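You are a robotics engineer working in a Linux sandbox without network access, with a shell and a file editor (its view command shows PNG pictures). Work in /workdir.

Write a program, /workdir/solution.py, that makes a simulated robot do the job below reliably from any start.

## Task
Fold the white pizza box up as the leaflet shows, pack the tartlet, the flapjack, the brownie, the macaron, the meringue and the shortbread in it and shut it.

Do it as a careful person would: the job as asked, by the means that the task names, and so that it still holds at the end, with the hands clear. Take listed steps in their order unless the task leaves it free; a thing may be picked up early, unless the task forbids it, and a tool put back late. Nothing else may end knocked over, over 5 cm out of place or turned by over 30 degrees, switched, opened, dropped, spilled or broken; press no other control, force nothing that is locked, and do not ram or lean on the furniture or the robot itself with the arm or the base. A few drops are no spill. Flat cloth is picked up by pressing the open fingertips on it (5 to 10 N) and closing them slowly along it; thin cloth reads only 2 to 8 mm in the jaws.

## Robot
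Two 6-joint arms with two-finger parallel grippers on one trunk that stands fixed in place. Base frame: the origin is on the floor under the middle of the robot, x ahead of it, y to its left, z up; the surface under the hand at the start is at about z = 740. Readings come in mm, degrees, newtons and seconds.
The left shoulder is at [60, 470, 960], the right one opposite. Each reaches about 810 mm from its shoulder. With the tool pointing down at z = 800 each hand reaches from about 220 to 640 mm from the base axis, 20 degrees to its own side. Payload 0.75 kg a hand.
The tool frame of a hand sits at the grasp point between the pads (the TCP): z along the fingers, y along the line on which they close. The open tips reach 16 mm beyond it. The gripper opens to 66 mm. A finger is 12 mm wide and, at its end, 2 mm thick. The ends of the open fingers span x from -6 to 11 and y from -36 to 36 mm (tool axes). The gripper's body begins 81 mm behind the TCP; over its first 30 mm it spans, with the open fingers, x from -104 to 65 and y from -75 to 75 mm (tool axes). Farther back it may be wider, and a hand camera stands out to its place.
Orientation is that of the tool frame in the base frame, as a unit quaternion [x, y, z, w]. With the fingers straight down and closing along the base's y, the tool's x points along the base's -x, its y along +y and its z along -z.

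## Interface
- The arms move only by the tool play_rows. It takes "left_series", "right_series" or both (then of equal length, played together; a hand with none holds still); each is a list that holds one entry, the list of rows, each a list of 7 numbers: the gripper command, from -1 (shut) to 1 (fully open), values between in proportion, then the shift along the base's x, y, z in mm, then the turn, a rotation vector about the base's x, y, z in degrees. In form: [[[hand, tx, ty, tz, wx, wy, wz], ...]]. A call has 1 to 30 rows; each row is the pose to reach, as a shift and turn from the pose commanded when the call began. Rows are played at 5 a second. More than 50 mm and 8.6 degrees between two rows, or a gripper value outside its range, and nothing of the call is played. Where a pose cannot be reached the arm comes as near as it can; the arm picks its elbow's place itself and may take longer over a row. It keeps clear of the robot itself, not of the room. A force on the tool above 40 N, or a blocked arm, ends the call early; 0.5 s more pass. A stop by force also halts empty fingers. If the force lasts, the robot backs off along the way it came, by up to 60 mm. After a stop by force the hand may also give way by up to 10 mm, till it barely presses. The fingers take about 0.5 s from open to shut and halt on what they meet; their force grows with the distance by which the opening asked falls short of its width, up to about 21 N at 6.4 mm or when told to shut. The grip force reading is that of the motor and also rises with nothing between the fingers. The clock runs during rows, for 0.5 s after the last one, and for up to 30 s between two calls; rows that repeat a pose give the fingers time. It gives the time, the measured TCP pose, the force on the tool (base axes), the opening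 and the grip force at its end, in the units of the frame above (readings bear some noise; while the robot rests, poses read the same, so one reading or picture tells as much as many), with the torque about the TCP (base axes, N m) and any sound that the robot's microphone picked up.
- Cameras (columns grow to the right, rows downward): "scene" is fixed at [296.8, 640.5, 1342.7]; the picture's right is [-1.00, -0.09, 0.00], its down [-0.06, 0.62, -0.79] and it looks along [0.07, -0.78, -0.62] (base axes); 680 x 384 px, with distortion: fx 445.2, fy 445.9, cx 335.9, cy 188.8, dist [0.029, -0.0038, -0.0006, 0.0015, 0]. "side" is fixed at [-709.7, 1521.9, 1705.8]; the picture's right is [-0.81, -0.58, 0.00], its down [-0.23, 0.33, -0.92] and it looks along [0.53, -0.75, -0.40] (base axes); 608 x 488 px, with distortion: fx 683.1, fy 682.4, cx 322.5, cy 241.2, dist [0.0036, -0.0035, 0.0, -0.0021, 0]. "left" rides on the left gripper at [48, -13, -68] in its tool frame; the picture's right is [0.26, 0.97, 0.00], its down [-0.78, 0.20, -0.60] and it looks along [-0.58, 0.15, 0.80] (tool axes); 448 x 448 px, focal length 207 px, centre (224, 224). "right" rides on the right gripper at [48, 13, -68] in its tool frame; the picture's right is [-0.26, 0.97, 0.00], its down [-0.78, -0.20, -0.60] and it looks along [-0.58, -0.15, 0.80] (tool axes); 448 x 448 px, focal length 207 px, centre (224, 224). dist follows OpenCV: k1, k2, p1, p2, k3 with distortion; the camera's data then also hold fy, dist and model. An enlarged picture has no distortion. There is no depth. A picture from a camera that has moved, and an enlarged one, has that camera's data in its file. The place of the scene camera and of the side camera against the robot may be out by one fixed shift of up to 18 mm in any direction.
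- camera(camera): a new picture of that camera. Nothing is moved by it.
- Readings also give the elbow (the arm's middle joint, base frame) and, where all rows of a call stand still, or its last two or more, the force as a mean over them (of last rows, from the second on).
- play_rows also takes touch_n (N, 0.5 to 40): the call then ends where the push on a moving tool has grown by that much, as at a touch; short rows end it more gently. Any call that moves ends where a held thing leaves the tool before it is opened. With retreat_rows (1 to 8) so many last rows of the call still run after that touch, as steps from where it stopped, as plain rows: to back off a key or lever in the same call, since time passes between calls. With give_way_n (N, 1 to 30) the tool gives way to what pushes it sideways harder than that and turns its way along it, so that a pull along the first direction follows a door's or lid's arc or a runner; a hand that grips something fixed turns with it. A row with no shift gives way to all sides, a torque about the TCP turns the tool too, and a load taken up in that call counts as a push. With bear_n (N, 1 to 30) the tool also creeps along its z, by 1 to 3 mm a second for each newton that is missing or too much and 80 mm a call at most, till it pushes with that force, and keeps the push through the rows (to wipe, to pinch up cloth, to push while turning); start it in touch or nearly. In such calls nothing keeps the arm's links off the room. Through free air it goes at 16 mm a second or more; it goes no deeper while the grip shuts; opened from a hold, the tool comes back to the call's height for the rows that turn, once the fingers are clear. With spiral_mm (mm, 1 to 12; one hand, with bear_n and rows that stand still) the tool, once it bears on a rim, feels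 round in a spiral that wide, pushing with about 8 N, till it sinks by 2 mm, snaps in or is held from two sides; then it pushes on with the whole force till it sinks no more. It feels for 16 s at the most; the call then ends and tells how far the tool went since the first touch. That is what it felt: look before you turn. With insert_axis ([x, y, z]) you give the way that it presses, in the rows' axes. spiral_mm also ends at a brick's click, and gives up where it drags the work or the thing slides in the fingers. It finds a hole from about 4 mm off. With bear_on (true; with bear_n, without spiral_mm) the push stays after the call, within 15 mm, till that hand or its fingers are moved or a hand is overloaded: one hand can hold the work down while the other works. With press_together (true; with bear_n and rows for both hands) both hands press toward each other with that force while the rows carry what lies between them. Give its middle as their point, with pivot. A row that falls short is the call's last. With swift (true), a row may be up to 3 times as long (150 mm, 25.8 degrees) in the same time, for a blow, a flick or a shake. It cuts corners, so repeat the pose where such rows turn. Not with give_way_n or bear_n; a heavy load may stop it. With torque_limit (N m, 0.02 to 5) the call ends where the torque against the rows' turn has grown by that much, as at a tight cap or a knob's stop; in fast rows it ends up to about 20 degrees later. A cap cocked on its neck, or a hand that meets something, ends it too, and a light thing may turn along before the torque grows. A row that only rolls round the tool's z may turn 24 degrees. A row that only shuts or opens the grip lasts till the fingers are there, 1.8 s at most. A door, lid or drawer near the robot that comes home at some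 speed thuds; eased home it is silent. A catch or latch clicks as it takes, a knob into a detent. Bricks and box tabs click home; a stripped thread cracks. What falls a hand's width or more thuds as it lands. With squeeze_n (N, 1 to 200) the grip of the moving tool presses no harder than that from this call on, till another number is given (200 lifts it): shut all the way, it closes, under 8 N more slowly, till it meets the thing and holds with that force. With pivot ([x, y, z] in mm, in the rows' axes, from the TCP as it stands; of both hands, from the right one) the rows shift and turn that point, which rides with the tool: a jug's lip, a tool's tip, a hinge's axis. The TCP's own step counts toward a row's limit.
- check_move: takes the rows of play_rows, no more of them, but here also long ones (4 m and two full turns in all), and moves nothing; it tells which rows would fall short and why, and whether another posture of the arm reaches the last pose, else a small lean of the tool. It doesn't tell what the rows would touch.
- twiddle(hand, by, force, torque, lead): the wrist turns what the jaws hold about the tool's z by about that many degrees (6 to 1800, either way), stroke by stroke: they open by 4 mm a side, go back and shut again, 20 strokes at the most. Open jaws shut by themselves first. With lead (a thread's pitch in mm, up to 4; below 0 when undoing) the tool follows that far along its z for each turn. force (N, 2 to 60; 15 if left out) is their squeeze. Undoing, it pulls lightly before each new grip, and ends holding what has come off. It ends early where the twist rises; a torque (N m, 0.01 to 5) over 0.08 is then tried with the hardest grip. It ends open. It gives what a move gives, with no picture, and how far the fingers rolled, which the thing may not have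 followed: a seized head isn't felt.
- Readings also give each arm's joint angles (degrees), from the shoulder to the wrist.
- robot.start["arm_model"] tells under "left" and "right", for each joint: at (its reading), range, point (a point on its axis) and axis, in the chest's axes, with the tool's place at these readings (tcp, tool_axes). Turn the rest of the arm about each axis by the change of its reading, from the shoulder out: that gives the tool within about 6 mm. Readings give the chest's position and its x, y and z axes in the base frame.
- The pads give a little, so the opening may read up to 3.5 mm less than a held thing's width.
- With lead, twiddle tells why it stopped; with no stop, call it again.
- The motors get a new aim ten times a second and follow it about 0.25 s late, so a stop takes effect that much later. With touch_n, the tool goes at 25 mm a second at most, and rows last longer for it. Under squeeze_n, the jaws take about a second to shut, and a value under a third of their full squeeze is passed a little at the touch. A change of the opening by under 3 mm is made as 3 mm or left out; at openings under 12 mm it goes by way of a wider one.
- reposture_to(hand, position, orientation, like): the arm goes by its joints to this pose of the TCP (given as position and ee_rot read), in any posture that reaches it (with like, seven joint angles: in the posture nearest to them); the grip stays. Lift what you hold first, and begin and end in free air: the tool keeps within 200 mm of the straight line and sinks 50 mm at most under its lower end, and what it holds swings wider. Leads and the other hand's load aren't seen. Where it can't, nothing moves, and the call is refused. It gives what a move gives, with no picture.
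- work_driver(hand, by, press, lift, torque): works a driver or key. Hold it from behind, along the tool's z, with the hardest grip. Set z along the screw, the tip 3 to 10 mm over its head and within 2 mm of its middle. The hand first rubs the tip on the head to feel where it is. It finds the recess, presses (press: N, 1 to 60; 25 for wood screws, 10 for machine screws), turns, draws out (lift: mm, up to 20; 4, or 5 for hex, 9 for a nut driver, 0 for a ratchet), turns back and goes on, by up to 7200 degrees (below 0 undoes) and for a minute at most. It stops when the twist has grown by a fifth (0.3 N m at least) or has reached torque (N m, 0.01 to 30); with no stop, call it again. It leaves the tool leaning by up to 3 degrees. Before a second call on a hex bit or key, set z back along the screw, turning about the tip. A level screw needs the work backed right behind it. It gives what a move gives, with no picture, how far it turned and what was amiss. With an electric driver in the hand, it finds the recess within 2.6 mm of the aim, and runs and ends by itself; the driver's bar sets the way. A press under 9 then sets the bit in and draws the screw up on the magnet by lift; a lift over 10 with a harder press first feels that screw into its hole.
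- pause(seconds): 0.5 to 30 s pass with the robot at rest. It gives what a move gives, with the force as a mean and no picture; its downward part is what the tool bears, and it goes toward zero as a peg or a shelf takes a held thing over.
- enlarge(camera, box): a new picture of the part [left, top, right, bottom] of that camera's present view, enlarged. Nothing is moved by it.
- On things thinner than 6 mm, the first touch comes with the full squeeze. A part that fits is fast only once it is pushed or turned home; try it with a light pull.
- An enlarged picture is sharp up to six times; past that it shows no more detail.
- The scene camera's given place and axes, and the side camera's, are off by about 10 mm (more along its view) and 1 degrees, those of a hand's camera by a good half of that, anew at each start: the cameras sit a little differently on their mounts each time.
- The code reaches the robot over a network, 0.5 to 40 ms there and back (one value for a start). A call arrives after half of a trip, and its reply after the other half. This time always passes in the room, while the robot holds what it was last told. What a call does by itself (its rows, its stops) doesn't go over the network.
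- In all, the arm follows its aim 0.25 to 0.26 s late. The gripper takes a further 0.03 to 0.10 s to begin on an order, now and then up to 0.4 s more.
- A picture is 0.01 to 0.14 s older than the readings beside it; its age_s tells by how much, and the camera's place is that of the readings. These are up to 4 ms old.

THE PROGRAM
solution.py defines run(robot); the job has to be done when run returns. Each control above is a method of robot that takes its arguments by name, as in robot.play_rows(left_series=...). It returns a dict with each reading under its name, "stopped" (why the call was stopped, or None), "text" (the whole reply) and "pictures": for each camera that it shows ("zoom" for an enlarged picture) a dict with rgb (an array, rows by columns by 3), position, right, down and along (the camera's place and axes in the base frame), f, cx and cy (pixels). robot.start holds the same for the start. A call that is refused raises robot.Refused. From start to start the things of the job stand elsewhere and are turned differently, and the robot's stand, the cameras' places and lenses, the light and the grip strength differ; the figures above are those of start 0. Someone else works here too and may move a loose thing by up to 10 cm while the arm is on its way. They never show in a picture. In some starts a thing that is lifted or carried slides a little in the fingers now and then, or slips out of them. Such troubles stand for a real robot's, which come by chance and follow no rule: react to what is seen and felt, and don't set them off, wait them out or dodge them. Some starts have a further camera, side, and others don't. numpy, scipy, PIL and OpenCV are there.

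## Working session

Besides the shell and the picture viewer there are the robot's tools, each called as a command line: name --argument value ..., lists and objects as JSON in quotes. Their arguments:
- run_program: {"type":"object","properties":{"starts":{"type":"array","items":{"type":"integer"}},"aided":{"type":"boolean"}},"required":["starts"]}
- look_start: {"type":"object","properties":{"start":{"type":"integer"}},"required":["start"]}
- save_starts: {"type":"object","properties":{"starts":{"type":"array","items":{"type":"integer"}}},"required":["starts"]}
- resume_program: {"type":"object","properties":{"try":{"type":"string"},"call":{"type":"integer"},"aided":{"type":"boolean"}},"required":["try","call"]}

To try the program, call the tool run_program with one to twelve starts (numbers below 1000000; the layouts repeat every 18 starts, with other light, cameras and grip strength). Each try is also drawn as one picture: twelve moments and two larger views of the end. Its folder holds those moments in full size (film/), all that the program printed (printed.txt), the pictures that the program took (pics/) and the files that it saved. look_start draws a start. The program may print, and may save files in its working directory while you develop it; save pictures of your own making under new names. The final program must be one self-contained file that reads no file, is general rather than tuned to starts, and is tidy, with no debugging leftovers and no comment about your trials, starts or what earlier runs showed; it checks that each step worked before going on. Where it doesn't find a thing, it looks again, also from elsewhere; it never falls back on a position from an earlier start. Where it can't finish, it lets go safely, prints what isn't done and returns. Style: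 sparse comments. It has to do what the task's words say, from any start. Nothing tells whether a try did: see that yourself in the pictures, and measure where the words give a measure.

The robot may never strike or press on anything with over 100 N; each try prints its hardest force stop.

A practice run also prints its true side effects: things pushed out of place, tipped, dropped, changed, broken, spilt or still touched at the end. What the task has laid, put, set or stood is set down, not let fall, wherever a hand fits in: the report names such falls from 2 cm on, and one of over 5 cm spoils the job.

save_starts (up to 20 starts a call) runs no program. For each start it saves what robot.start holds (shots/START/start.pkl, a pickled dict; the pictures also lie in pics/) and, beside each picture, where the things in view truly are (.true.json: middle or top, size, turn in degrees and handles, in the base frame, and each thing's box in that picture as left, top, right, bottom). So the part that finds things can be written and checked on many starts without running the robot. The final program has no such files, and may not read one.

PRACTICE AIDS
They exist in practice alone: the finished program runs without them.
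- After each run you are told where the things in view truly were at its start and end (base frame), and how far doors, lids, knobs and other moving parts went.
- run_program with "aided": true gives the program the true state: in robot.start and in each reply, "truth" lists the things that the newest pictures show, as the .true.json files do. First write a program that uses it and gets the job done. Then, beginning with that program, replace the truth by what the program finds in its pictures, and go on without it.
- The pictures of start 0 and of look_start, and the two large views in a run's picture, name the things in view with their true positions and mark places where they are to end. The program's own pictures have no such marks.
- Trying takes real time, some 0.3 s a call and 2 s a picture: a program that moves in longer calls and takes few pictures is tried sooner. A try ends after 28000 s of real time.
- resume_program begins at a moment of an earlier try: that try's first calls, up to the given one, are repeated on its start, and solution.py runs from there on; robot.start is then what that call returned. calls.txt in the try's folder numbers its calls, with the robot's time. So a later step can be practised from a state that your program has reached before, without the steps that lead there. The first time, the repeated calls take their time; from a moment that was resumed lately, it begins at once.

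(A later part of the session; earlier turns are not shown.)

```bash
cd /workdir; wc -l p/*; cat p/a_geo.py p/b_box.py p/c_arm.py
```

```text
   100 p/a_geo.py
   127 p/b_box.py
   248 p/c_arm.py
   268 p/d_see.py
    55 p/e_cal.py
    67 p/e_food.py
   106 p/f_room.py
   319 p/g_bench.py
   241 p/h_fold.py
   141 p/i_front.py
   175 p/j_lid.py
   209 p/k_pack.py
    89 p/y_run.py
  2145 total
"""Fold a pizza box, pack six pastries in it and shut it. Lengths in mm, angles in degrees, forces in N."""
import cv2
import numpy as np
from scipy.optimize import least_squares
from scipy.spatial.transform import Rotation

X, Y, Z = np.eye(3)
TABLE = 740.0


class Failed(Exception):
    pass


class Blocked(Exception):
    pass


# ---------------------------------------------------------------- geometry

def rot(v):
    return cv2.Rodrigues(np.radians(np.asarray(v, float)))[0]


def rotvec(R):
    return np.degrees(cv2.Rodrigues(np.ascontiguousarray(R))[0][:, 0])


def frame(R=None, p=(0, 0, 0)):
    T = np.eye(4)
    T[:3, 3] = p
    if R is not None:
        T[:3, :3] = R
    return T


def shift(x=0, y=0, z=0):
    return frame(None, (x, y, z))


def about(point, turn):
    R = rot(turn)
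    return frame(R, point - R @ point)


def inv(T):
    return frame(T[:3, :3].T, -T[:3, 3] @ T[:3, :3])


def apply(T, points):
    return np.asarray(points, float) @ T[:3, :3].T + T[:3, 3]


def nudge(T, d):
    return frame(rot(d[3:]) @ T[:3, :3], T[:3, 3] + d[:3])


def delta(A, B):
    return np.r_[B[:3, 3] - A[:3, 3], rotvec(B[:3, :3] @ A[:3, :3].T)]


def gap(A, B):
    return np.linalg.norm(delta(A, B).reshape(2, 3), axis=1)


def blend(A, B, t):
    return nudge(A, t * delta(A, B))


def on_table(pose):
    return frame(rot(Z * pose[2]), (pose[0], pose[1], TABLE))


def cos(a):
    return np.cos(np.radians(a))


def sin(a):
    return np.sin(np.radians(a))


def ray(a):
    return np.array([cos(a), sin(a)])


def heading(v):
    return np.degrees(np.arctan2(v[1], v[0]))


def wrap(a):
    return (a + 180) % 360 - 180


def down(yaw=0):
    return rot(Z * yaw) @ np.diag([-1.0, 1, -1])


def tip_pose(point, R, y=0):
    """The hand's pose that puts a fingertip, y to the side of its middle, at the point."""
    return frame(R, np.asarray(point, float) - y * R[:, 1])


# ---------------------------------------------------------------- the box
# Box frame: origin under the middle of the base, +x to the "near" side, +y to the lid.

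CARD = 2.8


def mirrored(half):
    return half + [(-x, y) for x, y in half[::-1]]


def box_panels():
    """name: (parent, point on the crease, direction away from it, outline of the flat panel)"""
    panels = {
        'base': (None, None, None, mirrored([(101.5, -106.6), (101.5, 106.4)])),
        'front': ('base', (0, -106.6), -90, mirrored([(102.6, -154.6), (102.6, -106.6)])),
        'rim': ('front', (0, -154.6), -90, mirrored([(99, -161.4), (99, -154.6)])),
        'inner': ('rim', (0, -161.4), -90, mirrored([(40, -205.4), (41, -208.4), (70.5, -208.4), (71.5, -205.4),
                                                    (95.5, -205.4), (99, -161.4)])),
        'back': ('base', (0, 106.4), 90, mirrored([(101.6, 106.4), (101.6, 154.6)])),
        'lid': ('back', (0, 154.6), 90, mirrored([(98.3, 154.6), (98.3, 357.4)])),
        'flap': ('lid', (0, 357.4), 90, mirrored([(92.2, 357.4), (80.8, 397)])),
    }
    halves = {
        'wall': ('base', (101.5, 0), 0, [(101.5, -103.2), (149.6, -103.2), (149.6, 103.2), (101.5, 103.2)]),
        'front ear': ('wall', (125, -103.2), -90, [(104.6, -161.7), (137.5, -161.7), (147.3, -142),
                                                  (147.3, -103.2), (104.6, -103.2)]),
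        'back ear': ('wall', (125, 103.2), 90, [(104.8, 103.2), (147.8, 103.2), (147.8, 138.5),
                                                (137.8, 157.8), (105, 157.8)]),
        'wing': ('lid', (98.3, 270), 0, [(98.3, 160.4), (106.1, 162.4), (115, 169.2), (127.1, 185.5),
                                         (137.4, 204), (137.4, 335), (98.3, 350)]),
    }
    for side, s in (('near ', 1), ('far ', -1)):
        for name, (parent, (x, y), way, outline) in halves.items():
            panels[side + name] = (side + parent if parent == 'wall' else parent, (s * x, y),
                                   way or 90 - 90 * s, [(s * u, v) for u, v in outline[::s]])
    return panels


PANELS = box_panels()
NAMES = list(PANELS)
SLOTS = [[(x, -101.4), (x, -97.1), (x + 36.2, -97.1), (x + 36.2, -101.4)] for x in (37.8, -74)]
PLAN_SCALE, PLAN_ORIGIN = 4, np.array([155, 215])


def plan_cell(points):
    return (np.asarray(points) + PLAN_ORIGIN) * PLAN_SCALE


def box_plan():
    plan = np.full((620 * PLAN_SCALE, 310 * PLAN_SCALE), -1, np.int8)
    shapes = [(k, PANELS[name][3]) for k, name in enumerate(NAMES)] + [(-1, slot) for slot in SLOTS]
    for k, outline in shapes:
        cv2.fillPoly(plan, [np.int32(plan_cell(outline) * 8 - 4)], k, shift=3)
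    return plan


PLAN = box_plan()


def panel_at(points):
    cell = np.clip(plan_cell(points), 0, np.array(PLAN.shape[::-1]) - 1).astype(int)
    return PLAN[cell[..., 1], cell[..., 0]]


def box_edges(step=5):
    """Points along the edges of both faces of all panels: panel, point, direction, is it a crease."""
    rows = []
    for k, outline in [(k, PANELS[name][3]) for k, name in enumerate(NAMES)] + [(0, slot) for slot in SLOTS]:
        outline = np.array(outline, float)
        for a, b in zip(outline, np.roll(outline, -1, 0)):
            length = np.linalg.norm(b - a)
            n, d = int(length / step), (b - a) / length
            for t in (np.arange(n) + .5) / max(n, 1):
                p = a + t * (b - a)
                crease = panel_at(p + .8 * np.array([d[1], -d[0]])) >= 0
                rows += [(k, *p, z, *d, 0, crease) for z in (0, CARD)]
    rows = np.array(rows)
    return rows[:, 0].astype(int), rows[:, 1:4], rows[:, 4:7], rows[:, 7] > 0


EDGE_PANEL, EDGE_POINT, EDGE_WAY, EDGE_CREASE = box_edges()


def panel_frames(angles, base=np.eye(4)):
    frames = {'base': base}
    for name, (parent, point, way, _) in list(PANELS.items())[1:]:
        a = angles.get(name, 0)
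        frames[name] = frames[parent]
        if a:
            frames[name] = frames[name] @ about(np.array([*point, CARD / 2]), a * np.array([sin(way), -cos(way), 0]))
    return frames


def hangs_on(name, others):
    return name is not None and (name in others or hangs_on(PANELS[name][0], others))


def panel_bounds(outline):
    """The planes (normal, distance) round a panel: its two faces, then the sides of its convex hull."""
    hull = cv2.convexHull(np.float32(outline))[:, 0]
    ways = np.roll(hull, -1, 0) - hull
    normals = np.c_[ways[:, 1], -ways[:, 0]] / np.linalg.norm(ways, axis=1)[:, None]
    sides = [(*n, 0, n @ p) for n, p in zip(normals, hull)]
    return [(0, 0, -1, 0), (0, 0, 1, CARD)] + (2 * sides)[:8]


BOUNDS = np.array([panel_bounds(PANELS[name][3]) for name in NAMES], np.float32)


def cast(frames, origin, rays):
    """What each ray meets first: its depth, whether that is a white face, and how much that face looks up."""
    start = np.einsum('ki,kij->kj', origin - frames[:, :3, 3], frames[:, :3, :3])
    room = BOUNDS[..., 3] - np.einsum('kpi,ki->kp', BOUNDS[..., :3], start)
    rate = np.float32(BOUNDS[..., :3] @ frames[:, :3, :3].transpose(0, 2, 1)) @ np.float32(rays.T) + np.float32(1e-12)
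    t = np.float32(room[..., None]) / rate
    entries = np.where(rate < 0, t, -np.inf)
    entry = entries.max(1)
    depth = np.where((entry > 0) & (entry < np.where(rate > 0, t, np.inf).min(1)), entry, np.inf)
    first, n = depth.argmin(0), np.arange(len(rays))
    depth = depth[first, n]
    point = start[first] + np.minimum(depth, 1e4)[:, None] * np.einsum('ni,nij->nj', rays, frames[first, :3, :3])
    card = panel_at(point[:, :2]) >= 0
    side = entries[first, :, n].argmax(1)
    face = (side < 2) & np.isfinite(depth)
    return np.where(face & ~card, np.inf, depth), face & card, frames[first, 2, 2] * (2 * side - 1)


# ---------------------------------------------------------------- the arms

JOINTS = [0, 1, 3, 4, 5, 6]
STIFFNESS = np.array([1.5, 4.8, 4.0, 1.0, 1.9, .3])    # N m per degree
SAG = np.array([0, -.14, -.16, -.7, -.4, 0])           # degrees per N m of own weight
FRICTION = np.array([.26, .17, .2, .22, .18, .33])     # degrees
LOAD_FRICTION = np.array([0, .078, .11, 0, 0, 0])      # degrees per N m
TIPS = shift(3, 0, 16)    # a hand's pose is that of the point between its fingertips
WRIST, NEAREST, REACH, ELBOW_BEND = 216, 150, 592, 13


class Chain:
    def __init__(self, start, name):
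        model = start['arm_model'][name]
        chest = frame(Rotation.from_matrix(np.array(start['chest axes']).T).as_matrix(), start['chest position'])
        self.at, self.range = np.array(model['at'])[JOINTS], np.array(model['range'])[JOINTS]
        self.points = apply(chest, model['point'])[JOINTS]
        axes = np.array(model['axis'])[JOINTS] @ chest[:3, :3].T
        self.axes = axes / np.linalg.norm(axes, axis=1)[:, None]
        self.tool = chest @ frame(Rotation.from_matrix(np.array(model['tool_axes']).T).as_matrix(), model['tcp'])
        self.shoulder, self.range[2, 0] = self.points[1], ELBOW_BEND

    def links(self, q):
        T, points, axes = np.eye(4), [], []
        for point, axis, turn in zip(self.points, self.axes, q - self.at):
            points.append(T[:3, :3] @ point + T[:3, 3])
            axes.append(T[:3, :3] @ axis)
            T = T @ about(point, axis * turn)
        return T @ self.tool, np.array(points), np.array(axes)

    def pose(self, q):
        return self.links(q)[0]

    def jacobian(self, q):
        T, points, axes = self.links(q)
        return T, np.vstack([np.radians(np.cross(axes, T[:3, 3] - points)).T, axes.T])

    def weight(self, q):
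        T, p, axes = self.links(q)
        mass = np.array([.79, .32, .41, .12, .62])
        centre = np.array([.3 * p[1] + .7 * p[2], .65 * p[2] + .35 * p[4], .17 * p[2] + .83 * p[4],
                           *apply(T, [(0, 0, -160), (-25, 0, -100)])])
        arm = np.einsum('jk,k,jki->ji', np.triu(np.ones((6, 5)), -1), mass, centre[None] - p[:, None])
        return 9.81e-3 * (arm[:, 0] * axes[:, 1] - arm[:, 1] * axes[:, 0])

    def solve(self, T, q):
        q, weights = np.array(q, float), np.array([1, 1, 1, 3, 3, 3])
        for _ in range(40):
            now, J = self.jacobian(q)
            e, J = delta(now, T), J * weights[:, None]
            for _ in range(2):
                d = np.linalg.solve(J.T @ J + .02 * np.eye(6), J.T @ (e * weights))
                J = J * (np.clip(q + 1e-3 * np.sign(d), *self.range.T) != q)
            if abs(d).max() < .004:
                break
            q = np.clip(q + d * min(1, 15 / abs(d).max()), *self.range.T)
        return q


class Link:
    """Passes calls to the robot and keeps its last readings."""

    def __init__(self, robot):
        self.robot, self.last, self.arms = robot, robot.start, []

    def __call__(self, control, **arguments):
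        reply = getattr(self.robot, control)(**arguments)
        if 'right_position' in reply:
            self.last = reply
        return reply


class Arm:
    """Moves the true tool: undoes the joints' offsets, and leads the soft joints by their sag, friction and load."""

    def __init__(self, link, name):
        self.link, self.name = link, name
        link.arms.append(self)
        self.chain = Chain(link.last, name)
        self.shoulder = self.chain.shoulder
        self.nominal_mount = inv(self.read() @ TIPS) @ camera_pose(link.last['pictures'][name])
        self.calibrate(np.zeros(18))
        self.opening, self.trim, self.slip = self.width, np.zeros((2, 6)), np.zeros(6)
        self.command, self.goal, self.planned = self.read(), self.pose, self.joints
        self.synced = self.loaded = False

    def calibrate(self, errors):
        self.errors, self.offsets = errors, errors[:6]
        self.base = shift(*errors[6:9]) @ about(self.shoulder, errors[9:12])
        self.mount = nudge(self.nominal_mount, errors[12:])

    def read(self):
        last = self.link.last
        return frame(Rotation.from_quat(last[self.name + '_ee_rot']).as_matrix(), last[self.name + '_position'])

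    @property
    def joints(self):
        q = np.array(self.link.last[self.name + '_joint angles'])[JOINTS]
        T, J = self.chain.jacobian(q)
        return q + np.linalg.solve(J.T @ J + np.eye(6), J.T @ delta(T, self.read()))

    @property
    def pose(self):
        return self.pose_at(self.joints)

    @property
    def width(self):
        return self.link.last[self.name + '_width']

    @property
    def force(self):
        return np.array(self.link.last[self.name + '_ft_force'])

    @property
    def balls(self):
        """Balls (centre, radius) that cover the hand and the forearm."""
        hand = np.array([(-.08 * h, side * (self.width / 2 + 1 + .2 * h), -h, 7 + .3 * h)
                         for side in (1, -1) for h in (3, 12, 24, 38, 56, 78)]
                        + [(0, 42, -110, 45), (0, -42, -110, 45), (50, 0, -100, 42), (-62, 0, -128, 58), (0, 0, -165, 55)])
        forearm = np.linspace(apply(self.pose, (0, 0, -WRIST)), self.link.last[self.name + '_elbow'], 6)
        return np.r_[np.c_[apply(self.pose, hand[:, :3]), hand[:, 3]], np.c_[forearm, np.full(6, 55)]]

    def pose_at(self, q):
        return self.base @ self.chain.pose(q + self.offsets) @ TIPS

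    def misread(self, T):
        """How far from its true place the robot takes the hand to be, near that pose."""
        return (self.chain.pose(self.posture(T)) @ TIPS - T)[:3, 3]

    def joints_for(self, T, near):
        return self.chain.solve(inv(self.base) @ T @ inv(TIPS), near + self.offsets) - self.offsets

    def roll(self, T):
        wrist = apply(T, (0, 0, -WRIST))
        return wrap(heading(wrist - self.shoulder) - heading((T[1, 1] - T[0, 0], -T[1, 0] - T[0, 1])))

    def posture(self, T):
        sign = self.chain.axes[0, 2]
        bearing = heading(apply(T, (0, 0, -WRIST)) - self.shoulder)
        return self.joints_for(T, np.array([sign * bearing, 20, 80, 0, 80, np.clip(sign * self.roll(T), -170, 170)]))

    def slack(self, T, plain=False):
        """How far the wrist is from the limits of its reach and of its bend, for one pose or many.
        plain: it has to bend downward, so that no way between such poses flips it."""
        tool = T[..., :3, 2]
        wrist = T[..., :3, 3] - WRIST * tool - self.shoulder
        far, out = np.linalg.norm(wrist, axis=-1), np.linalg.norm(wrist[..., :2], axis=-1)
        forearm = np.arctan2(wrist[..., 2], out) - np.arccos(np.minimum(far / 606, 1))
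        turned = ((wrist * tool)[..., :2].sum(-1) / out + 1j * tool[..., 2]) * np.exp(-1j * forearm)
        bend = np.degrees(np.arccos(np.clip(turned.real, -1, 1)))
        return np.min([REACH - far, out - NEAREST, 4 * (bend - 12), 4 * (122 - bend), -500 * turned.imag + 500 * (not plain)], 0)

    def resync(self):
        """Gives the robot a known commanded pose again; only in free air."""
        target = shift(z=6) @ self.read()
        like = np.insert(self.posture(self.pose), 2, 0)
        like[6] += 360 * np.round((self.joints[5] - like[6]) / 360)
        self.link('reposture_to', hand=self.name, position=target[:3, 3].tolist(),
                  orientation=Rotation.from_matrix(target[:3, :3]).as_quat().tolist(),
                  like=like.tolist())
        self.command, self.synced, self.loaded, self.goal = target, True, False, self.pose

    def lead(self, q, torque=0):
        weight = self.chain.weight(q)
        return SAG * weight + (FRICTION + LOAD_FRICTION * abs(weight - torque)) * self.slip + torque / STIFFNESS

    def play(self, poses, openings=None, push=(0, 0, 0), finger=0, **options):
        """Follows the poses, pushing with the given force at the given fingertip (-1, 0 or 1)."""
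        push = np.broadcast_to(np.asarray(push, float), (len(poses), 3))
        openings = np.broadcast_to(np.clip(self.opening if openings is None else openings, 0, 66), len(poses))
        loaded, before = bool(push.any()), self.joints
        q = self.planned if loaded and self.loaded else before
        rows, last, travel = [], self.command, np.zeros(6)
        limit = np.array([48, 8.3]) * (3 if options.get('swift') else 1)
        for T, force, opening in zip(poses, push, openings):
            d = self.joints_for(T, q) - q
            q, travel = q + d, np.where(travel * d < 0, 0, travel) + d
            self.slip = np.sign(d) + (self.slip - np.sign(d)) * np.exp(-abs(d) / (.25 if loaded else .06))
            J = self.chain.jacobian(q)[1]
            moment = np.cross(T[:3, :3] @ apply(TIPS, Y * finger * opening / 2), force)
            torque = (np.degrees(J[:3].T @ force) + J[3:].T @ moment) / 1000
            aim = q + self.lead(q, torque) + self.trim[0] * (1 - self.slip) / 2 + self.trim[1] * (1 + self.slip) / 2
            target = self.chain.pose(aim)
            n = int(max(1, *np.ceil(gap(last, target) / limit)))
            rows += [(blend(last, target, k / n), self.opening + (opening - self.opening) * k / n)
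                     for k in range(1, n + 1)]
            last, self.opening = target, float(opening)
        self.planned, self.goal, self.loaded = q, poses[-1], loaded
        self.send(rows, options)
        if not loaded:
            q = self.joints
            if abs(q - self.planned).max() > 15:
                self.lose('astray')
            self.trim *= np.exp(-abs(q - before) / 30)
            miss = np.clip(aim - q - self.lead(q), -1, 1)
            for k, way in enumerate((-1, 1)):
                self.trim[k] += np.where((self.slip * way > .7) & (travel * way > .08), .7 * (miss - self.trim[k]), 0)
        return self.link.last

    def send(self, rows, options):
        for k in range(0, len(rows), 30):
            series = [[w / 33 - 1, *delta(self.command, T).tolist()] for T, w in rows[k:k + 30]]
            reply = self.link('play_rows', **{self.name + '_series': [series]}, **options)
            self.command = rows[k:k + 30][-1][0]
            if reply['stopped'] or 'measured one' in reply['text']:
                self.lose(reply['stopped'] or 'out of reach')

    def lose(self, why):
        for arm in self.link.arms if self.link.last['stopped'] else [self]:
            arm.command, arm.planned, arm.goal = arm.read(), arm.joints, arm.pose
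            arm.synced = arm.loaded = False
        raise Blocked(f'{self.name} arm: {why}')

    def grip(self, opening, rows, squeeze=200):
        """Moves the fingers alone."""
        self.opening = float(np.clip(opening, 0, 66))
        self.send([(self.command, self.opening)] * rows, {'squeeze_n': squeeze})

    def go(self, T, opening=None, step=30, turn=7, hold=0, **options):
        n = int(max(1, *np.ceil(gap(self.goal, T) / (step, turn))))
        return self.play([blend(self.goal, T, min(k / n, 1)) for k in range(1, n + 1 + hold)], opening, **options)

    def rise(self, height, **options):
        return self.go(shift(z=height) @ self.goal, **options)

    def fly(self, T, opening=None, speed=2):
        """A move in free air: straight for the tool, and by the joints for its turn."""
        if not self.synced:
            self.resync()
        start, q = self.pose, self.joints
        turn = self.posture(T) - q
        n = int(max(abs(turn).max() / 7.5, gap(start, T)[0] / 35) / speed) + 1
        poses = [frame(self.pose_at(q + t * turn)[:3, :3], start[:3, 3] + t * (T[:3, 3] - start[:3, 3]))
                 for t in np.arange(1, n + 1) / n]
        self.play(poses, opening, **({'swift': True} if speed > 1 else {}))

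    def settle(self, tries=2, tolerance=1):
        for _ in range(tries):
            miss = gap(self.pose, self.goal)
            if miss[0] < tolerance and miss[1] < .4 * tolerance:
                break
            self.play([self.goal])

    def look(self):
        self.link('pause', seconds=.7)
        return View(self, self.link('camera', camera=self.name)['pictures'][self.name])
```

```bash
cd /workdir; cat p/i_front.py p/y_run.py
```

```text
# ---------------------------------------------------------------- the double front wall

PIN = tip_pose((-15, 45, CARD + 1.7), rot(-X * 20) @ down(100))
RIM = tip_pose((-76, -99.5, 52), rot(-Y * 12) @ rot(-X * 15) @ down(100))
ROLL_OVER = [(24, 74, 30, 30), (34, 63, 30, 42), (38, 50, 30, 48), (39, 44, 28, 48), (34, 34, 26, 46), (32, 28, 20, 42),
             (28, 22, 14, 36), (24, 16, 8, 30), (20, 12, 2, 24), (14, 10, 0, 18), (11, 10, 0, 12)]
LIFTED, SPRUNG = {'front': 35, 'rim': 5, 'inner': 8}, {'front': 52, 'rim': 38, 'inner': 64}
LATCHED = {'front': 90, 'rim': 79, 'inner': 100.5}
SQUARED = {'near wall': 88.7, 'far wall': 88.7, 'near front ear': 89.6, 'far front ear': 89.6}
INNER, OUTER = -1, 1


class Front:
    """The left hand raises the front wall and rolls the inner wall over it, while the right holds the box down.
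    A stance is one fingertip's y (from the front crease) and z, and the hand's tilt and opening."""

    def __init__(self, bench):
        self.bench, self.hand, self.holder = bench, bench.left, bench.right
        self.x, self.finger, self.level = 15, OUTER, 0
        self.lookout = self.pose(-90, 150, 20, 65)
        self.lift_needs = [(self.holder, PIN)] + [(self.hand, self.pose(*stance, 60)) for stance in
                                                  ((-112, 1, 8), (-112, 1, 27), (-18, 44, 27))]
        self.x, self.finger = 52, INNER
        self.pinch = self.pose(9, 10, 0, 8.6, 27)
        self.needs = [(self.holder, PIN), (self.holder, RIM), (self.hand, self.pinch), (self.hand, self.pose(*ROLL_OVER[-1]))]

    def pose(self, y, z, tilt, opening, lean=0):
        R = rot(X * tilt) @ rot(Y * lean) @ down(180)
        return tip_pose((self.x, y - 106.6, z + self.level), R, self.finger * opening / 2)

    @property
    def tip(self):
        return self.hand.tip(self.finger)[1:] + (106.6, -self.level)

    def begin(self, x, finger, *stance):
        self.x, self.finger, self.stance = x, finger, np.array(stance, float)
        self.holder.press(PIN, 25, 60)
        self.hand.fly(self.pose(*stance), stance[3])
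        self.hand.land(self.pose(*stance))

    def follow(self, stances, push=None, gain=0):
        """Goes through the stances; with a gain, it pushes the harder next time the more the fingertip lags."""
        path, self.push = [], self.push if push is None else np.array(push, float)
        for stance in stances:
            stance = np.r_[stance, self.stance[len(stance):]]
            n = int(max(1, *np.ceil(abs(stance - self.stance) / (7, 7, 5, 10))))
            path += list(np.linspace(self.stance, stance, n + 1)[1:])
            self.stance = stance
        self.hand.play([self.pose(*s) for s in path], [s[3] for s in path], (.001, *self.push), finger=self.finger)
        self.push = np.clip(self.push + gain * (self.stance[:2] - self.tip), -12, 12)

    def meet_edge(self, force):
        """Slides the fingertip over the table against the front edge; tells how far it got."""
        self.follow([(-110, 1)] * 2, (0, -7))
        self.level += np.clip(self.tip[1] - 1, -6, 6)
        self.follow([(-105, 1), (-96, 1), (-96, 1)], (4, -7))
        self.follow([(-94, 1)] * 2, (force, -5))
        return self.tip[0]

    def lift(self):
        """Wipes the front edge upward till it stands off the table, then gets under it and creases the front wall."""
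        self.begin(15, OUTER, -112, 8, 8, 60)
        for _ in range(3):
            edge = self.meet_edge(11)
            self.follow([(-99 * cos(a), 99 * sin(a)) for a in (1.7, 3.5, 6, 8, 10.5, 13, 16, 19, 22, 25)], (13, 0))
            self.bench.pause(3)
            self.follow([(-102, 34), (-112, 8, 27)], (0, 0))
            if self.meet_edge(8) > min(edge + 5, -92):
                self.follow([(-80, 2), (-66, 6)], (6, -2))
                self.follow([(-56, 16), (-46, 28), (-30, 40), (-18, 44), (-18, 44)], (5, 3))
                self.follow([(-50, 40), (-90, 40)], (0, 0))
                break
            self.follow([(-112, 8, 8)], (0, 0))
        self.hand.go(self.pose(-125, 70, 27, 60))

    def roll_over(self):
        angles, rest = self.bench.angles, ROLL_OVER
        if angles['rim'] + angles['inner'] < 60:
            self.begin(52, INNER, -104, 32, 30, 0)
            self.follow([(-75, 38), (-55, 52), (-35, 64), (-15, 76)], (3, 0))
            self.follow([(0, 80), (12, 80, 30, 14)], gain=.7)
        else:
            self.begin(52, INNER, -20, 82, 40, 65)
            self.follow([(10, 72), (47, 77)], (2, 0))
            rest = ROLL_OVER[2:]
        for stance in rest:
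            self.follow([stance], gain=.5)

    def latch(self):
        """Pinches the two walls together, and presses on their top till the tabs click; tells whether they did."""
        hand, holder, clicks = self.hand, self.holder, 0
        hand.play([self.pose(9, 10, 0, 8.6)] * 6, 0, (0, 0, -2), squeeze_n=10)
        if hand.arm.width > 11.5:
            raise Blocked('the inner wall is not down')
        hand.go(self.pinch, turn=4, hold=1)
        holder.arm.rise(8)
        holder.go(shift(z=80) @ PIN, 0)
        rim = shift(y=np.clip(hand.pose[1, 3] + 103.7, -5, 5)) @ RIM
        holder.go(shift(z=30) @ rim)
        holder.land(shift(z=9) @ rim)
        for force in (12, 22, 27, 31):
            clicks += holder.go(rim, push=-force * Z, hold=1)['text'].count('click')
            if clicks > 1:
                break
        holder.go(shift(z=20) @ rim)
        holder.go(shift(z=100) @ PIN)
        hand.go(self.pose(20, 14, 0, 34, 10), 34, hold=1, squeeze_n=200)
        hand.go(self.pose(26, 100, 0, 50), 50, step=18)
        return clicks > 0

    def fold(self):
        bench = self.bench
        for _ in range(10):
            if bench.angles['front'] > 82 and bench.angles['rim'] + bench.angles['inner'] > 160:
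                return bench.settle({**LATCHED, **SQUARED})
            flat = bench.angles['front'] < 20
            bench.ready(self.hand, self.lookout, *((self.lift_needs, self.needs) if flat else (self.needs,)))
            before = {name: bench.angles[name] for name in LATCHED}
            try:
                if flat:
                    self.lift()
                    likely, otherwise = LIFTED, before
                else:
                    self.roll_over()
                    likely, otherwise = (LATCHED, SPRUNG) if self.latch() else (SPRUNG, LATCHED)
                self.holder.clear()
            except Blocked:
                self.holder.back_off(60)
                self.hand.back_off(60)
                likely, otherwise = (before, SPRUNG) if flat else (SPRUNG, LATCHED)
            for name, doubt in (('front', 8), ('rim', 2), ('inner', 10)):
                bench.expect(name, likely[name], doubt)
            for name, angle in SQUARED.items():
                bench.expect(name, angle if likely is LATCHED else angle - 4, 3)
            bench.pose_doubt = (10, 3)
            self.holder.park()
            self.hand.visit(self.lookout, 65)
            bench.sight(self.hand, otherwise)
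        raise Failed('the front wall would not latch')


# ---------------------------------------------------------------- the job

EARS = ['near front ear', 'far front ear', 'far back ear', 'near back ear']


def needs_of(parts):
    return [need for part in parts for need in part.needs]


def look_round(bench):
    bench.calibrate()
    bench.find_pastries(list(PASTRIES))
    bench.room.set_tray(bench.pastries.values())


def fold_flaps(bench, names, wishes):
    """The one that is best in reach first."""
    flaps = [Flap(bench, name) for name in names]
    while flaps:
        flap = max(flaps, key=lambda flap: min(bench.margin(flap.needs, bench.box), PLENTY))
        flaps.remove(flap)
        flap.fold(needs_of(flaps) or wishes)


def raise_sides(bench):
    fold_flaps(bench, ['near wall', 'far wall'], needs_of(Ear(bench, name) for name in EARS))


def fold_ears(bench):
    for k, name in enumerate(EARS):
        Ear(bench, name).fold(needs_of(Ear(bench, later) for later in EARS[k:]))


def fold_front(bench):
    Front(bench).fold()


def fold_lid(bench):
    fold_flaps(bench, ['near wing', 'far wing', 'flap'], Lid(bench).raise_needs)


def raise_lid(bench):
    Lid(bench).raise_up(pack_needs(bench, .5))


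def pack(bench):
    for _ in range(3):
        bench.ready(bench.left, OVER_WALL, pack_needs(bench), pack_needs(bench, .3) + Lid(bench).shut_needs)
        for name in PASTRIES:
            Packer(bench, name).pack()
        bench.check_packed()
        if len(bench.packed) == len(PASTRIES):
            return
    raise Failed('a pastry is not in the box')


def shut(bench):
    Lid(bench).shut()


STEPS = [('find the box and the pastries', look_round), ('raise the side walls', raise_sides),
         ('fold the ears in', fold_ears), ('fold and latch the front wall', fold_front),
         ('crease the wings and the flap', fold_lid), ('raise the back wall and the lid', raise_lid),
         ('pack the pastries', pack), ('shut the lid', shut)]


def attempt(bench, step):
    for _ in range(3):
        try:
            return step(bench)
        except (Blocked, bench.link.robot.Refused) as trouble:
            why = trouble
            bench.let_go()
    raise Failed(why)


def run(robot):
    bench = Bench(robot)
    for k, (_, step) in enumerate(STEPS):
        try:
            attempt(bench, step)
        except Failed as why:
            print(f'Stopped: {why}. Not done: ' + '; '.join(title for title, _ in STEPS[k:]))
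            return bench.let_go()
    bench.left.park()
    bench.right.park()
    print('The box is folded, packed and shut.')
```

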